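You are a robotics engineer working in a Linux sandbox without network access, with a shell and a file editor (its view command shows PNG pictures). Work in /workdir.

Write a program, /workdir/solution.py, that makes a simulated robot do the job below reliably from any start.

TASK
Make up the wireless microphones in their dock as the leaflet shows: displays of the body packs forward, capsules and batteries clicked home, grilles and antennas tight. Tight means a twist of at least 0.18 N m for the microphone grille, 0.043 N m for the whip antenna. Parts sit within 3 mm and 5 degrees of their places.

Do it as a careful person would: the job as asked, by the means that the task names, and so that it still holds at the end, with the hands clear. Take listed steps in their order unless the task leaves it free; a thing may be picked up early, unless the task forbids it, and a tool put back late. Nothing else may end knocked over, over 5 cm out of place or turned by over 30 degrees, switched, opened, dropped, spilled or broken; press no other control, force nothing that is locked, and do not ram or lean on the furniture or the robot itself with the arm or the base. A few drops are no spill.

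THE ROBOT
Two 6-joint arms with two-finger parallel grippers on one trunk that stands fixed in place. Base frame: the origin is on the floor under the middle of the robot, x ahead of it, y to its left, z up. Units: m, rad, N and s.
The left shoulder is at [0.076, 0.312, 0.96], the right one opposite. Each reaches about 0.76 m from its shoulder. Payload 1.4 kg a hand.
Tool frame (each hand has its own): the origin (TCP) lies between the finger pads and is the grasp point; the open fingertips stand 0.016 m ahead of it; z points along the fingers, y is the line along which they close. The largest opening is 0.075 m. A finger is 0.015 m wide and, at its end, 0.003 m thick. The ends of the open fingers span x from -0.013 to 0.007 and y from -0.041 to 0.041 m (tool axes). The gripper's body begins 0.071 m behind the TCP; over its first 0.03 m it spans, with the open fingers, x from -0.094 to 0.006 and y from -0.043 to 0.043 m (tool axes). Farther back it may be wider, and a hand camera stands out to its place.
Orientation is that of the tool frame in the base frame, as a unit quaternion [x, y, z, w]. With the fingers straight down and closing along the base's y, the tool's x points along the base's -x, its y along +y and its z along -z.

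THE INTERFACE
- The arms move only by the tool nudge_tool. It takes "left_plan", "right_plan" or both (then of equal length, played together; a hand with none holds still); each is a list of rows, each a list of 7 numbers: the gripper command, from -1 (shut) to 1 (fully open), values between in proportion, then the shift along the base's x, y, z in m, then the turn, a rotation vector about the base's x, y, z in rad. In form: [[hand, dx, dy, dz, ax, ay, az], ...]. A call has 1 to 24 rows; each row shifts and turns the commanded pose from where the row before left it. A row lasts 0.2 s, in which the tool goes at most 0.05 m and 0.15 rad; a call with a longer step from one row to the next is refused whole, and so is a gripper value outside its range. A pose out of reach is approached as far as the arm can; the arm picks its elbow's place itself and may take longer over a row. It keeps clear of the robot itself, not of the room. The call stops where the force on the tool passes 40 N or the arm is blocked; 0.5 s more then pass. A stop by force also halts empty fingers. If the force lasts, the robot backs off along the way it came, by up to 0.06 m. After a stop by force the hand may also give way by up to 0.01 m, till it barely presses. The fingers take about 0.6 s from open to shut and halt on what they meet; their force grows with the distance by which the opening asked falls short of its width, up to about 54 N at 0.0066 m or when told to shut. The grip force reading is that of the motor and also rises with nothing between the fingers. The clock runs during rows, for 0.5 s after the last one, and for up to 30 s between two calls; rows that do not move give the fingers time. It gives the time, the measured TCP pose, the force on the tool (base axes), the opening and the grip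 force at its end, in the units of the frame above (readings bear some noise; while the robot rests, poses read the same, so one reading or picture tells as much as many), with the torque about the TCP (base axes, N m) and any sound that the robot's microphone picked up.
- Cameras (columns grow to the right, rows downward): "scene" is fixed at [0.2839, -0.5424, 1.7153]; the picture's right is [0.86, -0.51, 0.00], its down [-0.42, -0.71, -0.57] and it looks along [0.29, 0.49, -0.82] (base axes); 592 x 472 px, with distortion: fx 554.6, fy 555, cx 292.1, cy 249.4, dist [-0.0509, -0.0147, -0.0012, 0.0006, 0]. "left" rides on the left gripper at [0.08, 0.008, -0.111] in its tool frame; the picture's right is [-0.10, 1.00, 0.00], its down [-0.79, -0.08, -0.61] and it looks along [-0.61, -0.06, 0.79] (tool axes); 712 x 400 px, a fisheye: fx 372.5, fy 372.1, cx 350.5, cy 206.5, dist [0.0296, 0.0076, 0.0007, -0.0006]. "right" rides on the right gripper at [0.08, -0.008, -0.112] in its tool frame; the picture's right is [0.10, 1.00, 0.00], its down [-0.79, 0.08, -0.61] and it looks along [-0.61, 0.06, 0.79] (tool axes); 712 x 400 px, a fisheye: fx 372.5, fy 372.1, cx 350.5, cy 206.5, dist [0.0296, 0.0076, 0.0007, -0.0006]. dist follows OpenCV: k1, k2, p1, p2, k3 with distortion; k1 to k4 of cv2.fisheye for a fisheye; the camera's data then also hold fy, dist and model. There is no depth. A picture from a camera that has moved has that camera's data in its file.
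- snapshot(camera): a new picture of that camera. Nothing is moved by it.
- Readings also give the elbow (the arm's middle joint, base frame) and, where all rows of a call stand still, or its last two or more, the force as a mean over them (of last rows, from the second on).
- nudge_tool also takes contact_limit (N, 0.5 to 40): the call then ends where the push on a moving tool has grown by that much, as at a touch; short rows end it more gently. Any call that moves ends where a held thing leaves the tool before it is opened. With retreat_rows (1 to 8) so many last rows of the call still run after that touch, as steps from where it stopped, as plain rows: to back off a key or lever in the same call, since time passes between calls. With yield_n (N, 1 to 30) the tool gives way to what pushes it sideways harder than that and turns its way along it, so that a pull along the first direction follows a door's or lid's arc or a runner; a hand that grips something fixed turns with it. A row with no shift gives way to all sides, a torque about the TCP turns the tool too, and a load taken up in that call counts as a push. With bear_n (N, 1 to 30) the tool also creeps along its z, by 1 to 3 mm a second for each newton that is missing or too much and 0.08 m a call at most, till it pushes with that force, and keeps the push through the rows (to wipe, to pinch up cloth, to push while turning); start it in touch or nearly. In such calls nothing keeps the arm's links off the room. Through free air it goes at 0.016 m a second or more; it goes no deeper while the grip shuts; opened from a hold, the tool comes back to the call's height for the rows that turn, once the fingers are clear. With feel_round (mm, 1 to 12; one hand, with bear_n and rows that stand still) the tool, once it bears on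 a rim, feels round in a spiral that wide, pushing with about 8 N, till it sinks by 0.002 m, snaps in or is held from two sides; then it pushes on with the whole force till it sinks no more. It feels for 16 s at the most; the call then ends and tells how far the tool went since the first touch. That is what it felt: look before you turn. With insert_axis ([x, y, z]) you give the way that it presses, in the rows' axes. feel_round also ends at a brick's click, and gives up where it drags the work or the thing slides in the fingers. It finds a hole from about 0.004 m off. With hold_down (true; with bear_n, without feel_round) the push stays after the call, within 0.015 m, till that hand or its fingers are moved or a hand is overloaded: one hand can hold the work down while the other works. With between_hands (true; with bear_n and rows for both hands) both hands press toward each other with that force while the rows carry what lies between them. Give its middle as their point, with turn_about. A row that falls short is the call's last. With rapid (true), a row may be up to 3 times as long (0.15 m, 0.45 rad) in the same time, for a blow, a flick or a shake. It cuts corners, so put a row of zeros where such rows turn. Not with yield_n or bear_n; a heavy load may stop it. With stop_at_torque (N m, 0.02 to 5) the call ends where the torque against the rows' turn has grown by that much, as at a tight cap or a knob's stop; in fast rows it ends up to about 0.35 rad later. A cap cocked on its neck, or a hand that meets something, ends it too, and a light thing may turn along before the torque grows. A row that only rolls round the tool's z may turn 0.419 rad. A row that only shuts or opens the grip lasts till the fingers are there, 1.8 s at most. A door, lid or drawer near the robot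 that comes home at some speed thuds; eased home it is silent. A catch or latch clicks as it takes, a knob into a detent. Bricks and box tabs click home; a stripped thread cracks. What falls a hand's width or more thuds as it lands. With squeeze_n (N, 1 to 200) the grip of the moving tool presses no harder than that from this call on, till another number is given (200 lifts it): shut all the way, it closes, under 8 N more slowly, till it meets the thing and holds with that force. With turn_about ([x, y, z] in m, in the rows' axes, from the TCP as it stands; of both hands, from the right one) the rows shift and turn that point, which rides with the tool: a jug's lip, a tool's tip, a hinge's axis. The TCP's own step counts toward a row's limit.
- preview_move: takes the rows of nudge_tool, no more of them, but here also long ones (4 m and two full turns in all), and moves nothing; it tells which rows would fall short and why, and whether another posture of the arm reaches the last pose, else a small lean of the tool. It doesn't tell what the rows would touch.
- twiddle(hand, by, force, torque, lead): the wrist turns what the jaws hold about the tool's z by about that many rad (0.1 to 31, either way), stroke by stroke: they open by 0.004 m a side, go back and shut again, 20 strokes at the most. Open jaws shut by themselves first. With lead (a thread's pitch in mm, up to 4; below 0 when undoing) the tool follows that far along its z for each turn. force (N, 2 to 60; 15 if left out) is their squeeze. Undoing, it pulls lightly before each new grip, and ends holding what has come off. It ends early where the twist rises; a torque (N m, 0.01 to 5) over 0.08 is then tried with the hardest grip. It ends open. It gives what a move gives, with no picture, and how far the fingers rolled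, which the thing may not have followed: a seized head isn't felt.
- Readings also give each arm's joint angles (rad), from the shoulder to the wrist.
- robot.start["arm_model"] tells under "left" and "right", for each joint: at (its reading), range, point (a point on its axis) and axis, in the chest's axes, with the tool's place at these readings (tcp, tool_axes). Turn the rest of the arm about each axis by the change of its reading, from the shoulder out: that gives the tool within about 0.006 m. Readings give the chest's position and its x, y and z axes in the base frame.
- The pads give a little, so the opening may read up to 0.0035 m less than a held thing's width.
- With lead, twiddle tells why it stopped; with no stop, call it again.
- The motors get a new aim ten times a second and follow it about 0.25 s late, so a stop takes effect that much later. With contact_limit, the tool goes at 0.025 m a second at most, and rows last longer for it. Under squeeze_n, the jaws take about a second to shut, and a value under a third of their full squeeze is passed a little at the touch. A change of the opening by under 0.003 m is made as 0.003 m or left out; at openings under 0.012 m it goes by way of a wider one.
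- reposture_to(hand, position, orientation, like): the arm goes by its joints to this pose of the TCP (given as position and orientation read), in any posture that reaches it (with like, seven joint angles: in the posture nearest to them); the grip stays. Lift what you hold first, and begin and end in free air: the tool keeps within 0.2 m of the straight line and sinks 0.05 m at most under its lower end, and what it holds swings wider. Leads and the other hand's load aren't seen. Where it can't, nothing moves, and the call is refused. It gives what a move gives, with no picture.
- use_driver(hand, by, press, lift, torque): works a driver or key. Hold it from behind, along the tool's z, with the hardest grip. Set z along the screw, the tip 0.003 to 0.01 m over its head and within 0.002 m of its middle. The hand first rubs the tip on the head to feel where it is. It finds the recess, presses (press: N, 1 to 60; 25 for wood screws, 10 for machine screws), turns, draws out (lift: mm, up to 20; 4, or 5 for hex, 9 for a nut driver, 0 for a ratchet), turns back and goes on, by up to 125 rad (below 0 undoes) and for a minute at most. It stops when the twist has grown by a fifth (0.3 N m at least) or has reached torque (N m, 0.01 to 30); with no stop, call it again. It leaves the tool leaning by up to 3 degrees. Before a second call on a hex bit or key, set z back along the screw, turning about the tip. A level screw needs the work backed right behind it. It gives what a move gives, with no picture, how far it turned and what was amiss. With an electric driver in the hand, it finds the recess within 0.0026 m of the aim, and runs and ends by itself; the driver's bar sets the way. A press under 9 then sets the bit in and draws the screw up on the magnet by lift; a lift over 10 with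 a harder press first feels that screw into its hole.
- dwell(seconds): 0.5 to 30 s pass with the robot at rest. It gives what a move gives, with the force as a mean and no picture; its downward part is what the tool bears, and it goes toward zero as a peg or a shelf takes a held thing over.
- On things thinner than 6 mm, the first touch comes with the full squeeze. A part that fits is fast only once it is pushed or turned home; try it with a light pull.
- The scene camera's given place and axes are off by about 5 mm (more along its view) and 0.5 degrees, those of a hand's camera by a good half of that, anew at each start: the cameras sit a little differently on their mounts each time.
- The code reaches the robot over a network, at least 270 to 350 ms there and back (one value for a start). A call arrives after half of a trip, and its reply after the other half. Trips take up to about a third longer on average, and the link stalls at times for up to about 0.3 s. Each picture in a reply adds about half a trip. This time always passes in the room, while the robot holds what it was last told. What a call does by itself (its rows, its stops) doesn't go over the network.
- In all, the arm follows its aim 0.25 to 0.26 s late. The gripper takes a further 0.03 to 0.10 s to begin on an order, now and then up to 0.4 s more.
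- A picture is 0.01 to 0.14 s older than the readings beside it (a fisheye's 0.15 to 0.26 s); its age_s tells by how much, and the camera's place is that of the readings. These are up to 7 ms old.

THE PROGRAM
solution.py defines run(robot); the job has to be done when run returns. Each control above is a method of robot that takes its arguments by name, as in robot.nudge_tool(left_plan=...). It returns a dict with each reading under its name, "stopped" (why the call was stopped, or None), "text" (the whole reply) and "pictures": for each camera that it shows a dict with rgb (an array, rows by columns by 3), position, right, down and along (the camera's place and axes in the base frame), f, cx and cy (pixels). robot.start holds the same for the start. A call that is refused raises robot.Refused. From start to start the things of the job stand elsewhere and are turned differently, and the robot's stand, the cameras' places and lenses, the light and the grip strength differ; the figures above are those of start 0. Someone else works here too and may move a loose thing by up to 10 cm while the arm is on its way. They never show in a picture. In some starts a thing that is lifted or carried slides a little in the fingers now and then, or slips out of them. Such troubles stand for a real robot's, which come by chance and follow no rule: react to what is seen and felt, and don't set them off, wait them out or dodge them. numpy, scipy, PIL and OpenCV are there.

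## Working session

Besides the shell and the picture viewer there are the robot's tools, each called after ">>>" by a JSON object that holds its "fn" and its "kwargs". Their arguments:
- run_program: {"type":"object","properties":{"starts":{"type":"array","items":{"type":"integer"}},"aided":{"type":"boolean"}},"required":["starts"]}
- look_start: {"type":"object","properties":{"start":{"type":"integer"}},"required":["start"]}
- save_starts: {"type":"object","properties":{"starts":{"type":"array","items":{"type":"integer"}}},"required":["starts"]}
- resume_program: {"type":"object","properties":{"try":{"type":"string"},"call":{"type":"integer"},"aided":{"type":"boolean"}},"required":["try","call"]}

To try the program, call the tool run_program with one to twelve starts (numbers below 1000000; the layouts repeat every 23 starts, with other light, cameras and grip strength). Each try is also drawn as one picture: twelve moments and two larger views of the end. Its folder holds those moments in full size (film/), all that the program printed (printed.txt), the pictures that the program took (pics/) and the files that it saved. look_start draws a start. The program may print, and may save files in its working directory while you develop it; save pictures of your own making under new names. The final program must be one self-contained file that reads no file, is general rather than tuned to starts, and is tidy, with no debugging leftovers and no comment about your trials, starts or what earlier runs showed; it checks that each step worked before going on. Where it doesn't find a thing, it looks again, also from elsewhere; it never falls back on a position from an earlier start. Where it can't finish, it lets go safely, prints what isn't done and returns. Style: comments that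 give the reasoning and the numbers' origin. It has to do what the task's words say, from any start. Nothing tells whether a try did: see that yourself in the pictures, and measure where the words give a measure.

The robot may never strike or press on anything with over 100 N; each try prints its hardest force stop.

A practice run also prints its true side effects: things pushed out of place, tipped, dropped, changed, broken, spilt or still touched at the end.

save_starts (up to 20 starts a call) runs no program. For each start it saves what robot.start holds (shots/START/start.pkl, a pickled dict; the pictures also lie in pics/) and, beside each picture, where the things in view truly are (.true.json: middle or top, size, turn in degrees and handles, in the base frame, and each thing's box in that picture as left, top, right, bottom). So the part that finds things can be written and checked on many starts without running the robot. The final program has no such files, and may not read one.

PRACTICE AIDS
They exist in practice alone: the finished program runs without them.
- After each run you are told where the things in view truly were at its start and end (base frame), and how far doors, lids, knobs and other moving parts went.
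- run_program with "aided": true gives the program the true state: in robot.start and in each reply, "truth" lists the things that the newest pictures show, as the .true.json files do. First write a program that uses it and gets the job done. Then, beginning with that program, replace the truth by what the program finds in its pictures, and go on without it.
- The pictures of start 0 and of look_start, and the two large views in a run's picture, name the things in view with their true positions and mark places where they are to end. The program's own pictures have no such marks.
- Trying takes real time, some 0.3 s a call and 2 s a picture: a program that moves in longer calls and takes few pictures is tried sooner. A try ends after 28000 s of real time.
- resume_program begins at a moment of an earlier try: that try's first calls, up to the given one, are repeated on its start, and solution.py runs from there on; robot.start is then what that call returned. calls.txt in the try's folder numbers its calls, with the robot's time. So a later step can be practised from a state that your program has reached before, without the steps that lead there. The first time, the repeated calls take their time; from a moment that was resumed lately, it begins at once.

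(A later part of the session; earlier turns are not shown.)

```bash
cd /workdir && awk '/== CH2 handle  t=243/{f=1} f{print} /did not go in/{exit}' runs/046_start77/dbg.txt | grep -v "^   look" | cut -c1-200 | head -60; grep -n "stroke" runs/046_start77/dbg.txt | wc -l; tail -3 runs/046_start77/dbg.txt | cut -c1-200; cat runs/046_start77/printed.txt | tail -5
```

```text
== CH2 handle  t=243
  legs [('left', 80, 3, 0.6, 1.2)]
   hop [0. 0.] lined up [ 1.4 -1.3  4.8 -5.3 -1.9  2. ] handle(684 -112 875 y-56 t0)
   set in [ 0.4 -0.5 -3.9 -1.7  0.2  1.7] handle(684 -112 868 y-56 t0)
   creep 0.0 to go 31.9 [  1.1  -1.2  -0.1  -9.6 -12.3  -3.3] handle(684 -113 867 y-56 t1)
   creep -0.4 to go 25.7 [ 1.1  0.4 -0.  -1.9 -2.9  5.1] handle(684 -111 860 y-56 t1)
   creep -0.4 to go 14.5 [0.7 1.6 0.  2.9 5.5 4.9] handle(684 -111 849 y-56 t2)
   creep -0.3 to go 3.7 [0.1 1.1 0.  3.9 5.1 3.5] handle(684 -111 838 y-56 t2)
   creep -0.2 to go -1.1 [ 0.8  0.3 -0.  -2.1 -0.9  5. ] handle(685 -112 834 y-56 t2)
   seen [  3.4   0.2  -0.3 -11.1 -15.4  18.4] handle(685 -112 834 y-56 t2) dock(690 -66 765 y95 t0)
   creep 0.0 to go 34.6 [ 1.6  0.6 -0.   3.6 -6.   7.7] handle(685 -112 834 y-57 t1)
   creep 0.3 to go 24.1 [  2.7  -0.1  -0.1  -5.9 -15.4   5.2] handle(685 -113 844 y-57 t1)
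   creep 0.2 to go 15.7 [  2.1   0.2  -0.1  -5.4 -12.8   2.6] handle(684 -112 853 y-57 t1)
   creep 0.2 to go 5.8 [  2.    1.3  -0.1  -4.7 -14.3   4.1] handle(684 -111 863 y-57 t1)
   creep 0.1 to go -0.7 [ 1.4  0.1 -0.1 -2.5 -7.   1.1] handle(684 -112 869 y-57 t1)
   hop [0. 0.] lined up [ 0.9 -0.8  7.1 15.1  6.9 21.8] handle(684 -115 877 y-57 t1)
   set in [ 2.7 -0.6 -3.7 15.2  4.5 22.9] handle(685 -114 866 y-57 t1)
   creep 0.0 to go 22.2 [ 1.1  1.1 -0.   6.1 -3.8  7.8] handle(684 -112 856 y-58 t1)
   creep 0.1 to go 22.2 [  0.1  -1.3  -0.1  -5.  -11.8   7.1] handle(684 -112 857 y-58 t2)
   creep -0.3 to go 16.1 [ 0.7 -0.  -0.  -0.7 -5.4  6.6] handle(684 -112 850 y-58 t1)
   creep -0.4 to go 8.7 [ 0.6  0.3 -0.  -0.5 -2.9  7.9] handle(684 -112 844 y-58 t1)
   creep -0.4 to go 0.5 [ 0.1 -0.4 -0.  -0.9 -3.   5.4] handle(684 -112 836 y-58 t1)
   seen [  3.7  -0.2   2.  -10.  -18.6  12.1] handle(685 -112 836 y-59 t1) dock(690 -66 765 y95 t0)
   creep 0.0 to go 26.6 [  1.3   0.1  -0.1  -6.7 -10.4   9.7] handle(685 -112 842 y-59 t2)
   creep 0.0 to go 14.7 [  3.    1.5  -0.1  -9.3 -11.2   7.9] handle(685 -112 854 y-59 t1)
   creep -0.2 to go 9.0 [ 2.3  2.4 -0.  -1.5 -3.7  5. ] handle(684 -111 860 y-59 t1)
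   creep -0.0 to go 1.7 [ 1.5  0.9 -0.   0.7 -1.9  6. ] handle(684 -112 867 y-59 t1)
   creep -0.0 to go -2.9 [ 0.5  0.8 -0.  -2.7 -1.8  3.3] handle(683 -112 872 y-59 t1)
   hop [1.1 0. ] lined up [  0.5   0.6   1.7  23.4  15.5 -10.2] handle(683 -114 872 y-60 t2)
   set in [  0.5  -1.   -2.   19.    8.9 -11.4] handle(683 -114 869 y-60 t1)
   hop [-0.5  1. ] lined up [-0.8 -1.6  3.5 15.1 13.7 10.2] handle(682 -115 873 y-60 t1)
   set in [-0.  -3.4 -0.7  7.7 11.5  7.8] handle(682 -115 870 y-60 t2)
   hop [-0.6 -1. ] lined up [ 0.8  0.1  0.  21.8 19.  -5.9] handle(684 -114 870 y-60 t2)
   set in [ 2.2  0.5 -3.5 19.7 15.2 -4.8] handle(685 -113 867 y-60 t1)
   creep 0.0 to go 23.6 [ 2.5  2.  -0.   2.4 -4.8  6.3] handle(684 -112 858 y-60 t1)
   creep 0.0 to go 20.2 [ 1.9  2.2 -0.1 -1.8 -9.4  5. ] handle(684 -112 855 y-60 t2)
   creep -0.2 to go 11.6 [ 1.4  1.8 -0.   0.8 -5.5  3.3] handle(684 -111 846 y-60 t1)
   creep -0.1 to go 4.1 [ 1.8  1.3 -0.   3.4 -2.6  4.8] handle(684 -112 838 y-60 t1)
   creep -0.2 to go 0.1 [ 1.6  1.7 -0.  -1.  -6.1  4.6] handle(684 -111 834 y-60 t2)
   seen [  5.5   4.6   0.1 -16.8 -23.2 -52.6] handle(684 -112 834 y-60 t2) dock(690 -66 765 y95 t0)
   creep 0.0 to go 30.8 [ 3.1  3.3 -0.  -2.  -4.1  6.5] handle(685 -113 839 y-57 t1)
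   creep 0.1 to go 21.0 [ 3.2  2.8 -0.1 -2.5 -7.7 11.6] handle(685 -113 848 y-57 t1)
   creep 0.0 to go 12.1 [ 3.1  2.5 -0.1 -4.6 -7.3  8.3] handle(685 -113 857 y-56 t1)
   creep 0.0 to go 5.7 [ 2.3  3.1 -0.   1.4 -3.2  9.2] handle(684 -112 864 y-57 t1)
   creep 0.1 to go -8.6 [  3.2   2.6  -0.1  -9.4 -13.    9.1] handle(685 -113 878 y-57 t2)
   hop [0.6 1. ] lined up [ 1.3 -0.8  7.7  1.5 -7.7  0.9] handle(682 -114 878 y-60 t1)
   set in [ 1.7 -0.8 -2.3  0.2 -8.8  0.7] handle(682 -113 868 y-60 t1)
   hop [-1.1  0. ] lined up [ 1.3 -1.8  6.  14.8  6.9 -7.3] handle(683 -116 875 y-61 t1)
   set in [ 0.9 -1.  -1.7 18.2 11.5 -5.8] handle(683 -115 869 y-61 t1)
   hop [ 0.6 -1. ] lined up [ 1.9  0.3  5.5  7.4 12.7  3.2] handle(684 -113 875 y-60 t0)
   set in [ 3.1 -0.8  1.2  3.1 11.1  3.6] handle(685 -114 871 y-60 t0)
   hop [1.7 1. ] lined up [-0.1  1.7  1.7 23.6 14.8  8.2] handle(682 -113 872 y-60 t2)
   set in [ 1.6 -0.5 -2.1 13.1  0.4  7.1] handle(683 -113 869 y-61 t2)
   hop [-1.7  1. ] lined up [ -1.2  -1.2  -0.6  18.7  21.8 -18.3] handle(682 -116 870 y-61 t2)
   set in [  1.1  -3.7  -1.    5.    3.1 -17.9] handle(682 -116 870 y-62 t1)
   hop [-0. -2.] lined up [ 2.1 -0.  -0.3 16.7  8.2 -0.2] handle(684 -115 870 y-61 t1)
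   set in [ 2.6 -2.   1.  12.8  2.4  0.2] handle(684 -115 872 y-61 t1)
   hop [0. 2.] lined up [-1.4  0.1  2.6  9.3 18.1  0.4] handle(681 -114 873 y-61 t1)
   set in [ 0.7 -2.  -1.8  2.8  5.1 -0.9] handle(682 -115 870 y-62 t1)
   hop [-1.7 -1. ] lined up [ 1.7 -1.8  2.7  8.2 11.5  0.4] handle(684 -115 873 y-61 t1)
25
   stroke sq 200 [  0.9   9.  -10. ] twist 0.51 F [ -7.  -11.6   6.6] give [ 8.1 16.1  0. ] miss [  0.8  -7.6 -17.1  18.2  47.5  12.4] grille(650 63 927 y-108 t4) handle(649 56 834 y111 t4) dock(668 1
   stroke sq 200 [ 0.  0. -0.] twist 0.06 F [-2.6 -1.   0.6] give [ 7.6 11.3  0. ] miss [ -1.5  -3.7  -4.5 -26.4  37.6  -5.7] grille(652 60 927 y165 t3) handle(650 55 834 y24 t3) dock(668 172 765 y85 
   look 242 [1272] left 0.5s  
```

```bash
cd /workdir && awk '/did not go in/{f=1} f{print} /== CH1 red/{exit}' runs/046_start77/dbg.txt | grep -v "^   look.*s  *$" | cut -c1-170 | awk 'NR<=12 || !/creep|set in|hop/' | head -70
```

```text
CH2 handle: the CH2 handle did not go in
   creep 0.0 to go 31.9 [-0.   0.4  0.1  4.2  6.3 -2. ] handle(680 -111 883 y-62 t1)
   creep -0.0 to go 22.9 [ 1.1  0.4 -0.  -1.1 -2.3  3.8] handle(681 -111 893 y-62 t1)
   creep -0.0 to go 14.1 [ 0.5 -0.5 -0.  -1.1  0.6 -2.1] handle(681 -112 901 y-62 t1)
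   creep -0.1 to go 5.6 [ 0.6 -0.5  0.   0.3  2.5  4. ] handle(681 -111 910 y-61 t1)
   creep -0.1 to go -2.0 [ 0.3 -1.3  0.   0.3  1.2 -4.3] handle(680 -112 917 y-62 t1)
== CH2 handle  t=625
   hop [0. 0.] lined up [-0.3  0.2  0.8  6.5  4.3 -2.3] handle(681 -113 870 y-63 t1)
   set in [ 1.9 -0.7 -3.  -0.7 -9.8 -0.9] handle(682 -112 868 y-63 t1)
   creep 0.0 to go 32.3 [  1.8  -0.6  -0.2 -11.  -18.3  -1.5] handle(683 -113 867 y-63 t2)
   creep -0.3 to go 26.6 [  2.7   2.2  -0.1  -6.6 -12.3   9.8] handle(684 -111 861 y-62 t2)
   creep -0.4 to go 20.4 [ 1.4  0.7 -0.1 -5.  -7.6  7. ] handle(683 -112 855 y-63 t2)
   seen [  5.7   5.4   0.2 -11.4 -29.4 -50.9] handle(684 -111 834 y-63 t2) dock(690 -66 765 y95 t0)
   look 131 [496] left 1.2s poor:dock 162/0.44 
   seen [  3.9   1.5   0.  -11.2 -23.6  12.6] handle(684 -112 834 y-63 t2) dock(690 -66 765 y95 t0)
   seen [  3.8   0.7   0.5  -8.6 -19.7 -13.1] handle(684 -112 834 y-65 t2) dock(690 -66 765 y95 t0)
   [530] surprise [  3.9  -1.   37.1 -34.7 -44.2   3.6] q [-57.5 119.6  90.3 -24.5  -8.6   0.1] F [ 2.3 -2.7 -9.7]
CH2 handle: the left arm did not get where it was sent
   look 137 [533] left 1.1s poor:dock 116/0.53 
   [545] stopped in row 14 (left hand): the held thing left the tool; the commanded pose is now the measured one
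the left arm was stopped: stopped in row 14 (left hand): the held thing left the tool; the commanded pose is now the measured one
the handle slipped out of the left hand
   look 138 [546] scene 1.1s poor:dock 127/0.12, handle 16/0.00, grille 9/0.41 
== CH2 handle  t=759
   look 139 [549] scene 1.4s poor:handle 18/0.00, grille 14/0.47 ~beige pack ~dock ~grille
   look 140 [554] left 1.8s poor:beige pack 29/0.39 
   look 142 [560] left 0.9s poor:grille 40/0.56 
   look 143 [563] left 0.4s poor:grille 9/0.00 
   look 145 [573] right 1.1s  +handle
   look 146 [580] left 0.9s  -handle
CH2 handle: the handle is gone from its place
== CH2 handle  t=829
   look 149 [590] left 0.7s poor:beige pack 33/0.43 
   look 151 [596] left 1.2s poor:grille 38/0.56 
   look 157 [618] right 1.3s  ~antenna ~antenna
   look 158 [623] left 0.9s poor:grille 10/0.00 ~dock
   [627] surprise [-12.8 -16.  -17.5   7.6  64.7 -56.6] q [-22.7 105.5  85.9  60.2  20.  172.2] F [-0.2  4.3  0.6]
the left arm did not get where it was sent
   look 160 [633] left 1.2s poor:handle 18/0.33, dock 300/0.55 ~dock
   [635] surprise [ -2.7  30.5 -17.5  71.4 -16.2  53.9] q [-62.3  31.1 150.7 128.   64.1 171.3] F [ 1.9 -0.9  2.5]
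CH2 handle: the left arm did not get where it was sent
== CH2 handle  t=928
   look 163 [647] left 1.1s poor:beige pack 27/0.33 
   look 165 [653] left 1.3s poor:grille 42/0.54 
   look 166 [656] left 0.9s poor:dock 49/0.54 
   look 173 [685] right 0.9s poor:battery 14/0.07 
   look 178 [704] left 1.4s poor:battery 9/0.57 
   look 179 [707] left 1.0s poor:grille 22/0.41 
   look 180 [712] right 1.0s poor:beige pack 25/0.55 
CH2 handle: it is nowhere to be seen
== CH1 red ring  t=1088
```

```bash
cd /workdir && grep -n "surprise" runs/046_start77/dbg.txt | head -1; n=$(grep -n "surprise" runs/046_start77/dbg.txt | head -1 | cut -d: -f1); sed -n "$((n-9)),$((n+16))p" runs/046_start77/dbg.txt | cut -c1-150; echo; python3 dev/log.py 046_start81 | cut -c1-200 | head; export OPENBLAS_NUM_THREADS=1; cd /workdir; PYTHONPATH=$PYTHONPATH:dev python3 dev/t24.py 046_start81 150 175 | cut -c1-200; grep -n "preview" runs/046_start81/dbg.txt | head -2 | cut -c1-400
```

```text
285:   [530] surprise [  3.9  -1.   37.1 -34.7 -44.2   3.6] q [-57.5 119.6  90.3 -24.5  -8.6   0.1] F [ 2.3 -2.7 -9.7]
   creep 0.3 to go 32.3 [ 1.9  3.4 -0.  -1.4 -1.2  9.2] handle(684 -110 836 y-64 t3)
   creep 0.6 to go 32.5 [ 1.1  2.3 -0.   0.3 -1.7 10.2] handle(684 -110 836 y-64 t3)
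   creep 1.0 to go 32.0 [0.9 2.4 0.  3.1 3.1 9. ] handle(684 -110 836 y-64 t3)
   creep 1.3 to go 32.0 [0.9 2.5 0.  3.1 3.1 9.1] handle(684 -110 836 y-64 t3)
   creep 1.7 to go 32.1 [1.1 2.7 0.  3.  2.9 9.1] handle(684 -110 836 y-64 t3)
   creep 2.1 to go 31.2 [1.  2.5 0.  0.2 2.9 9.1] handle(684 -110 836 y-64 t3)
   creep 2.4 to go 30.8 [ 1.7  2.8  0.   0.7  1.2 10.7] handle(684 -110 836 y-64 t3)
   creep 2.8 to go 31.0 [ 0.6  3.   0.1  8.9 11.5 11.5] handle(683 -110 836 y-64 t3)
   creep 3.0 to go 29.7 [-0.1  3.   0.   3.8 -1.4  8.6] handle(682 -110 836 y-64 t3)
   [530] surprise [  3.9  -1.   37.1 -34.7 -44.2   3.6] q [-57.5 119.6  90.3 -24.5  -8.6   0.1] F [ 2.3 -2.7 -9.7]
CH2 handle: the left arm did not get where it was sent
   look 137 [533] left 1.1s poor:dock 116/0.53 
   creep 0.0 to go 41.7 [-0.8 -0.1  0.1  4.3  6.6 -0.9] handle(675 -111 837 y-65 t4)
   creep 0.5 to go 41.5 [-1.1 -0.5  0.2  4.9  8.2 -1.2] handle(675 -111 837 y-65 t4)
   creep 0.8 to go 40.9 [-1.8 -1.5  0.2  6.1  7.4 -3.9] handle(675 -111 837 y-65 t4)
   creep 1.2 to go 40.9 [-1.4 -1.3  0.2  5.6  7.  -4. ] handle(675 -111 837 y-65 t4)
   creep 1.5 to go 40.5 [-1.2 -1.3  0.1  3.3  3.2 -2.2] handle(675 -111 837 y-65 t4)
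   creep 1.9 to go 39.6 [-0.8 -1.4  0.   2.5  1.1 -1.4] handle(675 -110 837 y-65 t4)
   creep 2.2 to go 39.9 [-1.  -1.4  0.   1.   2.  -2.8] handle(675 -110 837 y-65 t3)
   creep 2.6 to go 40.4 [-2.8 -0.7  0.4 11.2 18.6 -2.2] handle(674 -110 837 y-66 t3)
   creep 3.0 to go 38.3 [-1.9 -1.  -0.  -2.3 -0.8 -3.6] handle(674 -110 837 y-66 t3)
   creep 3.0 to go 38.5 [-1.9 -1.1 -0.  -1.7 -1.8 -5. ] handle(674 -110 837 y-66 t3)
   [545] stopped in row 14 (left hand): the held thing left the tool; the commanded pose is now the measured one
the left arm was stopped: stopped in row 14 (left hand): the held thing left the tool; the commanded pose is now the measured one
the handle slipped out of the left hand
   look 138 [546] scene 1.1s poor:dock 127/0.12, handle 16/0.00, grille 9/0.41 

046_start81  thedo@0 1hand@71 2hand@180
  #0[161] right arm did not get where it was sent;
  #1[163] dock is not there; #0[165]
  #2[171] right arm would come too near robot itself { meet the robot's body}; #2[172] 2hand@272 #2[179] #2[180] #2[181] 2blue@338 #2[232] #2[233] #2[234] #2[235] #2[236] #2[237] #2[238] 2blue@350 #2[
  #3[322] no grasp brings a grille to its place; #2[323] #2[324] #2[325]
150 l 1 g0.31 w49.3 p [472. 248. 767.] q [-10.  89. 140.  80.  -2. -13.] lead [ -2.  17. -16.   3.   9.   4.] F [-5.  1.  1.]   
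151 l 1 g0.31 w49.3 p [473. 248. 766.] q [-11.  90. 140.  81.  -2. -13.] lead [ -5.  15. -15.   2.  11.   1.] F [-6.  0.  1.]   
152 l 3 g-1.00 w33.3 p [473. 247. 766.] q [-11.  90. 140.  81.  -2. -13.] lead [ -4.  17. -18.   5.  10.   2.] F [-2.  1.  0.]   
153 l 3 g-1.00 w33.3 p [476. 249. 793.] q [-10.  85. 136.  88.  -1. -13.] lead [  0. -24. -11.  20.   2.   1.] F [-1.  0. -3.]   
154 look 40 left
156 l 24 g-1.00 w33.3 p [ 622. -113.  959.] q [-83. 121.  78. -39.  98.  -8.] lead [  2. -11.  -4. -41.  -2.   7.] F [-7.  7. -1.]   
158 l 1 g-1.00 w33.3 p [ 623. -114.  926.] q [-83. 128.  75. -39.  98.  -8.] lead [  3. -11.   2. -40.  -2.   1.] F [-10.  11.   1.]   
159 look 41 left
161 r 21 g0.12 w42.6 p [ 662. -298.  932.] q [ -18.   73.  148.   -2.   94. -132.] lead [ 50.  48.  -8. -14.  29.  -3.] F [-8. -5.  4.]   
162 r 3 g0.12 w41.9 p [ 625. -291.  937.] q [ -11.   53.  169.    7.   70. -165.] lead [ 40.  26.  47. 184.  63.  39.] F [ 9. -5.  4.]   
163 look 42 right
165 r 22 g0.12 w42.6 p [ 182. -445.  993.] q [-115.  -54.  220.  109.   35.  -12.] lead [ 3. -4.  0. 11. -7. 12.] F [-0. -2.  0.]   
166 look 43 left
168 l 24 g-1.00 w33.3 p [ 558.  388. 1123.] q [  4.  23. 136.  49.  45.  -4.] lead [  3. -15. -10. -23.   4.   9.] F [ 7. -0.  1.]   
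170 l 13 g-1.00 w33.3 p [ 230.  475. 1054.] q [ 80. -21. 171. 130.  -1.  -0.] lead [  1.   5. -17.  -5.  -1.   2.] F [ 1. -1. -2.]   
173 look 44 scene
175 l 24 g-1.00 w33.3 p [716.  69. 983.] q [-41.  95.  92.   2.  33.  -3.] lead [ -2.  10. -49. -33.  13.   1.] F [-9.  5. -3.]   
68:   [171] preview: right hand would fall short: row 1, 2 (row 1: the arm would meet the robot's body; short by 0.003 m and 0.017 rad; another posture of the arm reaches the last pose)
70:   [172] preview: right hand would fall short: row 1, 2 (row 1: the arm would meet the robot's body; short by 0.003 m and 0.017 rad; another posture of the arm reaches the last pose)
```

```bash
cd /workdir && sed -n 50,68p runs/046_start81/dbg.txt | cut -c1-200; python3 dev/ovs.py 046_start81 2 0.5 - 41 42 43 44; ls runs/046_start81/ | head -20
```

```text
  legs [('left', 120, 3, 0.5, 1.6), ('left', 90, 5, 1.6, 1.5)]
   look 33 [124] left 0.9s  
   look 34 [128] left 0.9s  
   look 35 [132] left 1.6s  ~dock
   look 36 [135] left 1.6s poor:handle 16/0.31 ~dock
   look 37 [141] left 0.6s poor:handle 93/0.24 
  legs [('left', 90, 5, 0.4, 1.7)]
   look 38 [145] left 0.6s poor:handle 51/0.25 
   look 39 [148] left 0.6s poor:handle 32/0.38 
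   look 40 [154] left 0.8s poor:handle 33/0.33 
   look 41 [159] left 1.0s poor:handle 71/0.31 
   [161] surprise [ -3.5  30.7 -17.3  20.1  28.3  64.4] q [ -18.    73.1  147.5   -2.3   94.1 -132.4] F [-8.5 -5.2  3.9]
the right arm did not get where it was sent
   look 42 [163] right 2.9s poor:grille 48/0.21, leaflet 91/0.58, capsule 38/0.55 -dock ~capsule ~red ring
CH2 handle: the the dock is not there
   [165] surprise [ 49.2 -32.2  62.8 -99.6 272.3 109.7] q [-114.9  -54.2  220.2  108.8   34.9  -11.9] F [-0.4 -2.   0.1]
the right arm did not get where it was sent
   look 43 [166] left 0.7s poor:handle 68/0.36 
   [171] preview: right hand would fall short: row 1, 2 (row 1: the arm would meet the robot's body; short by 0.003 m and 0.017 rad; another posture of the arm reaches the last pose)
calls.txt
ck118.pkl
ck227.pkl
ck325.pkl
ck38.pkl
dbg.txt
film
film.png
log.pkl
ov
pics
printed.txt
solution.pyTraceback (most recent call last):
  File "/workdir/dev/ovs.py", line 9, in <module>
    cv2.imwrite('view/a.png',np.vstack([np.hstack(ims[i:i+cols]) for i in range(0,len(ims),cols)]))
                                        ~~~~~~~~~^^^^^^^^^^^^^^^
    return _nx.concatenate(arrs, 1, dtype=dtype, casting=casting)
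           ~~~~~~~~~~~~~~~^^^^^^^^^^^^^^^^^^^^^^^^^^^^^^^^^^^^^^^
ValueError: all the input array dimensions except for the concatenation axis must match exactly, but along dimension 0, the array at index 0 has size 200 and the array at index 1 has size 236
```

View /workdir/view/a.png

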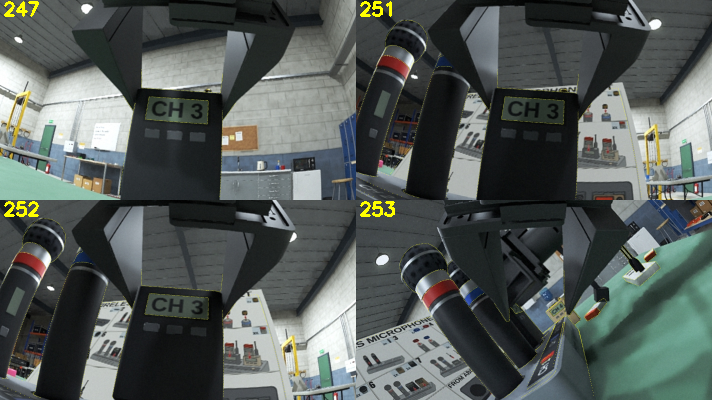

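```bash
cd /workdir && python3 dev/ovs.py 046_start81 2 0.4 - 35 36 37 40 41 42
```

```text
(no output)
```

View /workdir/view/a.png

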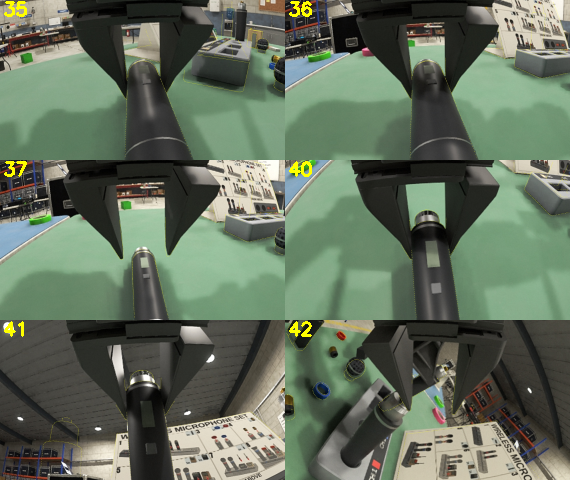

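```bash
cd /workdir && cat > /tmp/a.py <<'E'
import pickle,numpy as np,sys
for k in range(31,44):
    d=pickle.load(open(f'runs/046_start81/ov/{k:03d}.pkl','rb'))
    est=[(n,T[:3,3].round(3),round(np.degrees(np.arctan2(T[1,0],T[0,0])))) for n,T in d['bodies'] if n=='dock']
    tr=[(t['centre'],t['yaw']) for t in d['truth'] or [] if t['name']=='charging dock']
    print(k,d['side'],est,tr)
E
python3 /tmp/a.py; sed -n 1,200p src/c_vision2.py | grep -n "def \|class " ; cat dev/offline.py | head -40
```

```text
31 right [('dock', array([ 0.638, -0.156,  0.742]), 98)] [([0.63, -0.16, 0.765], 98.0)]
32 right [('dock', array([ 0.638, -0.156,  0.742]), 98)] [([0.63, -0.16, 0.765], 98.0)]
33 left [('dock', array([ 0.638, -0.156,  0.742]), 98)] [([0.63, -0.16, 0.765], 98.0)]
34 left [('dock', array([ 0.637, -0.156,  0.742]), 98)] [([0.63, -0.16, 0.765], 98.0)]
35 left [('dock', array([ 0.656, -0.124,  0.742]), 108)] [([0.63, -0.16, 0.765], 98.0)]
36 left [('dock', array([ 0.641, -0.158,  0.742]), -82)] [([0.63, -0.16, 0.765], 98.0)]
37 left [('dock', array([ 0.638, -0.157,  0.742]), -82)] [([0.63, -0.16, 0.765], 98.0)]
38 left [('dock', array([ 0.635, -0.156,  0.742]), -81)] [([0.63, -0.16, 0.765], 98.0)]
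39 left [('dock', array([ 0.635, -0.155,  0.742]), -81)] [([0.63, -0.16, 0.765], 98.0)]
40 left [('dock', array([ 0.635, -0.155,  0.742]), -81)] [([0.63, -0.16, 0.765], 98.0)]
41 left [('dock', array([ 0.635, -0.155,  0.742]), -81)] [([0.63, -0.16, 0.765], 98.0)]
42 right [] [([0.627, -0.16, 0.77], 98.0)]
43 left [] [([0.63, -0.16, 0.765], 98.0)]
13:def tint(rgb):
19:def hue_miss(tints, hue, least, most):
26:def misfit(tints, expected):
35:def table_in(view):
49:def swatches(shape):
77:class Canvas:
80:    def __init__(self, view):
86:    def sights(self):
90:    def rays(self, at):
93:    def under(self, pixels):
98:    def within(self, centre, radius):
104:    def covered(self, shape, T):
111:    def grown(self, at, pixels):
116:    def paint(self, shape, T):
122:    def blank(self, at, margin):
126:    def keep_to(self, outline):
131:    def gain(self, at, own, mottled=False):
136:    def dabs(self, shape, poses, count):
147:    def rate(self, shape, poses, count=400):
156:    def stands_free(self, shape, T):
162:    def search(self, shape, rest, allowed, rng):
180:        def evidence(tries, swatch_count):
# offline world from a saved start
import sys,pickle,json,glob
sys.path[:0]=['dev']
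def load(*extra):
    G={}
    src=''.join(open(f).read() for f in sorted(glob.glob('/workdir/src/[a-y]_*.py'))+['/workdir/dev/dbg.py',*extra])
    open('/tmp/all.py','w').write(src); exec(compile(src,'/tmp/all.py','exec'),G); G['World'].look=G['_look']; return G
def read_log(d):
    f=open(d+'/log.pkl','rb'); out=[]
    while True:
        try: out.append(pickle.load(f))
        except (EOFError,pickle.UnpicklingError): return out[0],out[1:]
class Tape:
    """Plays a run's replies back, whatever is asked."""
    class Refused(Exception): pass
    def __init__(s,run,at=0):
        s.d=sorted(glob.glob(f'/workdir/runs/{run}*'))[-1]; s.start,log=read_log(s.d); s.log=[e for e in log if e[0]>at]
    def __getattr__(s,name):
        def call(**kw):
            if not s.log: raise SystemExit('tape ended')
            n,nm,k,r,look=s.log.pop(0)
            if nm!=name: raise SystemExit('tape diverged at %d'%n)
            return dict(r,pictures={k['camera']:pickle.load(open(f'{s.d}/ov/{look:03d}.pkl','rb'))['picture']} if nm=='snapshot' else {})
        return call
class Fake:
    class Refused(Exception): pass
    def __init__(s,n):
        s.start=pickle.load(open(f'/workdir/shots/{n}/start.pkl','rb'))
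        s.truth=[t for c in ('scene','left','right') for t in json.load(open(f'/workdir/shots/{n}/pics/000_{c}.true.json'))['things']]
```

```bash
cd /workdir && for s in 77 79 83; do echo $s; grep "stroke" runs/046_start$s/dbg.txt | tail -16 | sed -E 's/ +/ /g; s/stroke sq//; s/give.*miss/m/; s/grille\([0-9 -]+ y/g(/; s/handle\([0-9 -]+ y/h(/' | awk 'NR==1||NR>3' | cut -c1-150;  grep "strokes" runs/046_start$s/dbg.txt; done
```

```text
77
  10 None twist 0.06 F [-3.4 0.9 0.8] m [ 3.6 2.3 -3.5 -14.3 10.9 12.1] g(-15 t2) h(120 t2) dock(667 171 765 y85 t0)
  200 [ 0.5 5. -5. ] twist 0.08 F [-3.3 -5.3 3.4] m [ 0.9 -3.2 -7.8 -12.6 31.3 -2.9] g(69 t4) h(115 t4) dock(667 171 765 y85 t0)
  200 [ 0.5 5. -5. ] twist 0.09 F [-6.1 -4.9 3.4] m [ 0.4 -3.2 -7.7 -12.3 32.3 1.8] g(-25 t4) h(115 t4) dock(667 171 765 y85 t0)
  200 [ 0.5 5. -5. ] twist 0.22 F [-6.3 -8.1 3.4] m [ -2.4 -14.2 -9.7 4.7 38. -3.1] g(-96 t3) h(99 t3) dock(667 171 765 y85 t0)
  200 [ 0.5 5. -5. ] twist 0.11 F [-7. -4.7 4.5] m [-1. -4.2 -7. 1.8 33. 3.9] g(172 t3) h(7 t3) dock(667 171 765 y85 t0)
  200 [ 0. 0. -0.] twist -0.04 F [-7.5 -0.7 -2.3] m [ -0. -5.3 -4.4 -18.4 21. -8.9] g(77 t2) h(-87 t2) dock(667 171 765 y85 t0)
  200 [ 0.3 3. -3. ] twist 0.02 F [-5.8 -3.9 2.5] m [ 0.2 -2.8 -5.4 -10.3 26.2 -1.2] g(-12 t3) h(-176 t3) dock(668 171 765 y85 t0)
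  200 [ 0.3 3. -8. ] twist 0.09 F [-6.7 -2.9 6.9] m [-0. -0.4 -7.9 -3. 37.1 4.9] g(-101 t3) h(94 t3) dock(668 171 765 y85 t0)
  200 [ 0.5 5. -5. ] twist 0.34 F [-6.9 -5.6 4.9] m [ 0.5 -0.4 -7.4 5.9 48.9 21.5] g(172 t4) h(19 t4) dock(668 171 765 y85 t0)
  200 [ 0.5 5. -10. ] twist 0.43 F [-7.6 -5.9 9.7] m [ 0.2 -1.8 -11.1 0.1 54.9 21.9] g(83 t4) h(-68 t4) dock(668 172 765 y85 t0)
  200 [ 0.7 7. -7. ] twist 0.12 F [-6.8 -8.8 5.3] m [ -0.9 -7.4 -11. 6.2 47.4 8.2] g(-1 t3) h(-147 t3) dock(668 172 765 y85 t0)
  200 [ 0.7 7. -12. ] twist 0.39 F [-5.5 -9.2 11.2] m [ -1.4 -4.4 -13.5 7.8 70.2 20.7] g(-82 t3) h(136 t3) dock(668 172 765 y85 t0)
  200 [ 0.9 9. -10. ] twist 0.51 F [ -7. -11.6 6.6] m [ 0.8 -7.6 -17.1 18.2 47.5 12.4] g(-108 t4) h(111 t4) dock(668 172 765 y85 t0)
  200 [ 0. 0. -0.] twist 0.06 F [-2.6 -1. 0.6] m [ -1.5 -3.7 -4.5 -26.4 37.6 -5.7] g(165 t3) h(24 t3) dock(668 172 765 y85 t0)
   strokes left tilt 65 cost 2.6 [310. 405. 360.]
79
  10 None twist 0.02 F [-6.4 2.2 0.2] m [ 3.2 -0.1 -1.4 6.8 -8.1 0.3] g(-103 t0) h(76 t0) dock(674 -110 765 y-78 t0)
  200 [ 1.1 -4.9 -5. ] twist 0.06 F [-5.2 4.5 5.3] m [ 4.2 -5.5 -1.6 9.3 -10.9 2.3] g(-27 t4) h(42 t4) dock(674 -110 765 y-78 t0)
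  200 [ 1.1 -4.9 -5. ] twist 0.12 F [-0.7 3.3 4.7] m [ 3.8 -5.5 -3.6 9.7 -8.2 4.1] g(-127 t4) h(42 t4) dock(674 -110 765 y-78 t0)
  200 [ 1.1 -4.9 -5. ] twist 0.14 F [-4.6 4.1 4.8] m [ 3.2 -3. -2.8 6. 0. 9.6] g(138 t3) h(-9 t3) dock(674 -110 765 y-78 t0)
  200 [ 1.1 -4.9 -5. ] twist 0.13 F [-5.9 5.6 5.1] m [ 3.8 -2.8 -1.1 8.8 -0.6 8.8] g(45 t3) h(-100 t3) dock(674 -110 765 y-78 t0)
  200 [ 0. -0. 0.] twist 0.07 F [-5.9 1.8 0.7] m [ 3.6 -0.7 -0.9 5.8 -12.8 5.1] g(-50 t1) h(165 t1) dock(674 -110 765 y-78 t0)
  200 [ 0.6 -2.9 -3. ] twist 0.04 F [-5.7 2.4 3.6] m [ 2.4 -4.8 -3. 6.4 -16.4 1.3] g(-144 t3) h(71 t3) dock(674 -110 765 y-78 t0)
  200 [ 0.6 -2.9 -8. ] twist 0.14 F [-5.1 2.3 7.7] m [ 3.1 -4.5 -4. 5.6 -2.4 11.8] g(122 t3) h(-24 t3) dock(674 -110 765 y-78 t0)
  200 [ 1.1 -4.9 -5. ] twist 0.26 F [-7.4 5.7 4.4] m [ 3.9 -2.3 -4.3 11.8 12.1 17.2] g(23 t3) h(-122 t3) dock(674 -110 765 y-78 t0)
  200 [ 1.1 -4.9 -10. ] twist 0.23 F [-3.1 4.5 10.2] m [ 4.8 -1.9 -4.8 6.5 13. 21.2] g(-71 t3) h(147 t3) dock(674 -110 765 y-78 t0)
  200 [ 1.5 -6.8 -7. ] twist 0.38 F [-5.2 7.1 6.8] m [ 5.5 -0.4 -4.4 13.1 11.6 31. ] g(-162 t3) h(60 t3) dock(674 -110 765 y-78 t0)
  200 [ 1.5 -6.8 -12. ] twist 0.62 F [-3.6 5.8 12.3] m [ 6.4 -3.4 -6.5 14.5 24.1 37.7] g(113 t4) h(-23 t4) dock(674 -111 765 y-78 t0)
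  200 [ 1.9 -8.8 -10. ] twist 0.62 F [-6.8 7.4 10.1] m [ 6.5 -4.2 -6.2 17.2 19.1 41.4] g(23 t4) h(-111 t4) dock(674 -111 765 y-78 t0)
  200 [ 0. -0. 0.] twist 0.09 F [-5.7 1.3 -0.3] m [ 2.1 -0.7 -0.5 8.6 5.2 2.3] g(-75 t1) h(151 t1) dock(674 -111 765 y-78 t0)
   strokes left tilt 75 cost 2.7 [315. 410. 365.]
83
  10 None twist 0.05 F [-4.3 -4.2 0.6] m [ 0.7 0.9 -0.3 3.8 -0.4 2.1] g(-40 t1) h(29 t1) dock(560 16 765 y62 t0)
  200 [ 2.3 4.4 -5. ] twist 0.08 F [-3.5 -6.6 2.4] m [ 4.6 -5.7 -0.9 -47.8 -18.6 6.6] g(21 t3) h(-1 t3) dock(560 16 765 y62 t0)
  200 [ 2.3 4.4 -5. ] twist 0.08 F [-5.3 -7. 4.2] m [ 1.7 -6.2 -0. -41.5 -2.6 15.1] g(-79 t3) h(-1 t3) dock(560 17 765 y62 t0)
  200 [ 2.3 4.4 -5. ] twist 0.05 F [-3.3 -6.1 4. ] m [ 5.3 -7.8 -0.1 -54. -16.7 15. ] g(-178 t3) h(-1 t3) dock(560 17 765 y62 t0)
  200 [ 2.3 4.4 -5. ] twist 0.27 F [-5.2 -8.7 2.2] m [ 2. -6.4 -1. -51.7 2.5 18.7] g(93 t3) h(-69 t3) dock(560 17 765 y62 t0)
  200 [ 0. 0. -0.] twist 0.04 F [-2.8 -4. -0.8] m [ 2.2 -6.2 2.3 -29.6 -7.3 -9.3] g(-6 t1) h(-168 t1) dock(560 17 765 y62 t0)
  200 [ 1.4 2.7 -3. ] twist 0.07 F [-3.5 -4.9 2.2] m [ 2.3 -4. 0.5 -34.6 -6.8 8.8] g(-105 t2) h(94 t2) dock(560 17 765 y62 t0)
  200 [ 1.4 2.7 -8. ] twist 0.14 F [-3.6 -6. 5.6] m [ 2. -2.9 -1.3 -36.5 -4.5 9.9] g(154 t2) h(-7 t2) dock(560 17 765 y62 t0)
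  200 [ 2.3 4.4 -5. ] twist 0.12 F [-3.7 -6.9 2.1] m [ 2.7 -5.2 -0.9 -46. -8.1 10.4] g(61 t2) h(-100 t2) dock(560 17 765 y62 t0)
  200 [ 2.3 4.4 -10. ] twist 0.19 F [-2.9 -7.4 8.6] m [ 3.6 -3.8 -2.7 -45.3 -1. 16.6] g(-29 t2) h(170 t2) dock(560 17 765 y62 t0)
  200 [ 3.3 6.2 -7. ] twist 0.14 F [-4.6 -9.2 5.2] m [ 5.1 -3.9 -0.2 -48.4 -14.3 29.5] g(-116 t3) h(84 t3) dock(560 17 765 y62 t0)
  200 [ 3.3 6.2 -12. ] twist 0.32 F [-3.6 -8.8 10.7] m [ 0.9 -4.5 -2.8 -47.7 9.6 33.9] g(155 t3) h(-4 t3) dock(560 17 765 y62 t0)
  200 [ 4.2 8. -10. ] twist 0.08 F [-5.5 -9.4 8.1] m [ -0.4 -1.4 -2.2 -42.2 16.7 34.5] g(66 t4) h(-88 t4) dock(560 17 765 y62 t0)
  200 [ 0. 0. -0.] twist 0.01 F [-3.9 -4.9 -0.4] m [ 1.9 -7.9 0.3 -36.1 -1.1 -3.2] g(-32 t1) h(174 t1) dock(560 17 765 y62 t0)
   strokes right tilt 30 cost 2.3 [ 10. 110.  65.]
```

```bash
cd /workdir && cat > dev/t30.py <<'E'
# replay of the lean test with a virtual-work twist estimate
from offline import *
import re
G=load('/workdir/dev/x16.py'); globals().update(G); import builtins
run=sys.argv[1]; n=max(int(re.search(r'ck(\d+)',f)[1]) for f in glob.glob(f'runs/{run}/ck*.pkl'))
robot=Spy(Tape(run,n)); job=restore(robot,run,n)
G['print']=lambda *a,**k: None
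_sw=Strokes.swing_to
def sw(self,heading,aside=(0,0,0),**o):
    _sw(self,heading,aside,**o)
    if o.get('rest'):
        arm=self.arm; J=jacobian(arm.side,arm.q); centre=place(arm.T@inverse(self.grasp),(0,0,self.grasp[2,3]))
        dq=np.linalg.solve(J,np.r_[np.cross(-UP,arm.T[:3,3]-centre),-UP])
        tau=STIFFNESS*(arm.command-arm.q-arm.lag.at(arm.q,arm.lean))
        t={x['name']:x for x in robot.truth if np.linalg.norm(x['centre'][:2]-centre[:2])<.03}
        rel=(t['microphone grille']['yaw']-t['microphone handle']['yaw'])%360 if len(t)>1 and 'microphone handle' in t else np.nan
        builtins.print('push',o.get('push',[None])[0],'read %.2f'%arm.torque[2],'mine %.2f +- %.2f'%(tau@dq,np.linalg.norm(STIFFNESS*Lag.SCATTER*dq)),'dq',dq,'rel %.0f'%rel)
Strokes.swing_to=sw
try: lean_test(job)
except SystemExit as e: builtins.print(e)
E
export OPENBLAS_NUM_THREADS=1; for s in 77 79 83; do PYTHONPATH=$PYTHONPATH:dev python3 dev/t30.py 046_start$s 2>&1 | tail -17 | cut -c1-120 | sed -E 's/ +/ /g' | awk 'NR==1{print} NR>1{sub(/dq \[.*\]/,""); print}'; done
```

```text
push None read 0.03 mine -6.00 +- 0.43 dq [ 0.1 0.9 -1.9 1.8 -0.9 1.1] rel 303
push None read 0.06 mine -1.37 +- 0.42  rel 225
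push None read 0.07 mine -6.94 +- 0.44  rel 149
push [ 0.5 5. -5. ] read 0.04 mine -13.05 +- 0.49  rel 52
push [ 0.5 5. -5. ] read 0.08 mine -12.22 +- 0.53  rel 314
push [ 0.5 5. -5. ] read 0.09 mine -8.48 +- 0.53  rel 220
push [ 0.5 5. -5. ] read 0.22 mine -14.79 +- 0.55  rel 165
push [ 0.5 5. -5. ] read 0.11 mine -8.74 +- 0.51  rel 165
push [ 0. 0. -0.] read -0.04 mine -7.28 +- 0.50  rel 164
push [ 0.3 3. -3. ] read 0.02 mine -8.31 +- 0.51  rel 164
push [ 0.3 3. -8. ] read 0.09 mine -10.43 +- 0.51  rel 165
push [ 0.5 5. -5. ] read 0.34 mine -12.17 +- 0.51  rel 153
push [ 0.5 5. -10. ] read 0.43 mine -9.96 +- 0.51  rel 151
push [ 0.7 7. -7. ] read 0.12 mine -14.85 +- 0.53  rel 146
push [ 0.7 7. -12. ] read 0.39 mine -16.93 +- 0.54  rel 142
push [ 0.9 9. -10. ] read 0.51 mine -18.65 +- 0.53  rel 141
push [ 0. 0. -0.] read 0.06 mine -6.43 +- 0.51  rel 141
push None read 0.04 mine -9.62 +- 0.49 dq [ 0.1 1. -2.2 1.9 -1. 0.9] rel 255
push None read 0.02 mine -7.84 +- 0.48  rel 181
push None read 0.03 mine -13.40 +- 0.50  rel 110
push [ 1.1 -4.9 -5. ] read 0.07 mine -13.99 +- 0.49  rel 26
push [ 1.1 -4.9 -5. ] read 0.06 mine -12.31 +- 0.47  rel 291
push [ 1.1 -4.9 -5. ] read 0.12 mine -10.68 +- 0.47  rel 191
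push [ 1.1 -4.9 -5. ] read 0.14 mine -6.69 +- 0.46  rel 147
push [ 1.1 -4.9 -5. ] read 0.13 mine -10.01 +- 0.47  rel 145
push [ 0. -0. 0.] read 0.07 mine -5.02 +- 0.47  rel 145
push [ 0.6 -2.9 -3. ] read 0.04 mine -4.28 +- 0.46  rel 145
push [ 0.6 -2.9 -8. ] read 0.14 mine -4.65 +- 0.45  rel 146
push [ 1.1 -4.9 -5. ] read 0.26 mine -10.46 +- 0.48  rel 145
push [ 1.1 -4.9 -10. ] read 0.23 mine -9.18 +- 0.47  rel 142
push [ 1.5 -6.8 -7. ] read 0.38 mine -7.14 +- 0.47  rel 138
push [ 1.5 -6.8 -12. ] read 0.62 mine -13.70 +- 0.50  rel 136
push [ 1.9 -8.8 -10. ] read 0.62 mine -11.73 +- 0.49  rel 134
push [ 0. -0. 0.] read 0.09 mine -11.16 +- 0.53  rel 134
push None read 0.02 mine 0.45 +- 0.14 dq [ 0.1 0.3 -0.6 0.8 -0.4 1.1] rel 8
push None read 0.05 mine -0.08 +- 0.14  rel 291
push None read 0.04 mine -0.88 +- 0.15  rel 206
push [ 2.3 4.4 -5. ] read 0.05 mine -0.73 +- 0.17  rel 115
push [ 2.3 4.4 -5. ] read 0.08 mine -0.65 +- 0.18  rel 22
push [ 2.3 4.4 -5. ] read 0.08 mine -0.45 +- 0.18  rel 282
push [ 2.3 4.4 -5. ] read 0.05 mine -0.52 +- 0.19  rel 183
push [ 2.3 4.4 -5. ] read 0.27 mine -1.77 +- 0.19  rel 162
push [ 0. 0. -0.] read 0.04 mine -1.25 +- 0.17  rel 162
push [ 1.4 2.7 -3. ] read 0.07 mine -1.01 +- 0.17  rel 161
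push [ 1.4 2.7 -8. ] read 0.14 mine -1.27 +- 0.17  rel 161
push [ 2.3 4.4 -5. ] read 0.12 mine -1.08 +- 0.18  rel 161
push [ 2.3 4.4 -10. ] read 0.19 mine -2.21 +- 0.18  rel 161
push [ 3.3 6.2 -7. ] read 0.14 mine -0.82 +- 0.18  rel 160
push [ 3.3 6.2 -12. ] read 0.32 mine -1.09 +- 0.18  rel 159
push [ 4.2 8. -10. ] read 0.08 mine -2.64 +- 0.18  rel 154
push [ 0. 0. -0.] read 0.01 mine -0.90 +- 0.17  rel 154
```

```bash
cd /workdir && cat > dev/t31.py <<'E'
# drift between my aim and the robot's: Cartesian gap at the home posture over a run
from t24 import *
np.set_printoptions(precision=1)
d=sorted(glob.glob(f'runs/{sys.argv[1]}*'))[-1]; start,log=read_log(d); aim={s:T_of(start,s) for s in BASE}; out={s:[] for s in BASE}
for n,name,kw,r,look in log:
    if name!='nudge_tool': continue
    side='left' if 'left_plan' in kw else 'right'; rows=np.array(kw[side+'_plan'])
    for row in rows: aim[side]=moved(aim[side],row[1:])
    T=T_of(r,side)
    if r['stopped'] or 'short by' in r['text']: aim[side]=T; out[side].append('STOP%d'%n)
    if np.abs(q_of(r,side)-HOME*MIRROR[side]).max()<.08: out[side].append('%d:%s'%(n,gap(aim[side],T)*1e3))
for s in out: print(s,*out[s][:9],sep='\n')
print(log[-1][3]['text'][:900] if len(sys.argv)>2 else '')
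E
export OPENBLAS_NUM_THREADS=1 PYTHONPATH=$PYTHONPATH:dev; python3 dev/t31.py 046_start83; python3 dev/t31.py 046_start79 | sed -E 's/ +/ /g'
```

```text
left
3:[-1.5 -0.7 -4.  -1.   3.1  0.1]
22:[-1.5 -0.1 -1.2 -1.9 -4.1  8. ]
39:[-1.7  0.4 -0.8 -0.3 -5.2  1.6]
130:[ 1.1  3.2  4.3 -0.1  4.2  1.8]
142:[-0.7  1.   2.2  1.7 -2.4 -9.5]
184:[ 0.7  0.2 -1.6  0.8 -5.3  3.5]
274:[-0.8  0.2  2.4 -1.4  1.6 -3.4]
right
5:[ -0.7   1.    1.5 -10.4  -5.    7. ]
38:[ 0.1 -0.   0.3 -3.2 -6.3 -6.2]
79:[  1.7   2.4   5.6 -13.6   0.5   1.3]
136:[-1.   1.6 -1.2  1.5  5.2 -4.4]
236:[-3.5  0.4  2.9 -5.9  4.3 -0.3]
510:[ -3.3  -4.7  -1.2   2.9  -1.6 -11.9]

left
3:[-1.7 1.2 2. 2. -5.7 -3.2]
22:[-1.3 -1.2 -0.9 -4.2 -7.4 12.5]
39:[-1.5 -1. -0.9 -4.1 -7. 9.9]
STOP56
59:[-2.4 -0.5 -2.4 -5.7 8.9 -1.5]
265:[-3.4 -1.7 -1.2 -3.2 12.4 2.4]
646:[ 0.5 2.7 6.6 -1.2 1.9 -4. ]
right
5:[ 0.7 -0.1 3.1 -6.8 -9.2 -10.5]
38:[-1.1 2.2 -0.8 3.6 -5.1 -6.2]
155:[ -2.5 0.7 2.5 -5.7 -12.3 -17.3]
222:[ -4. 3.4 -0.3 6.5 -5.5 -17.9]
315:[ 2. -0.1 1.3 0.4 -6.2 -7.5]
354:[ -2.6 1. 2.3 -6. -9.8 -17.5]
```

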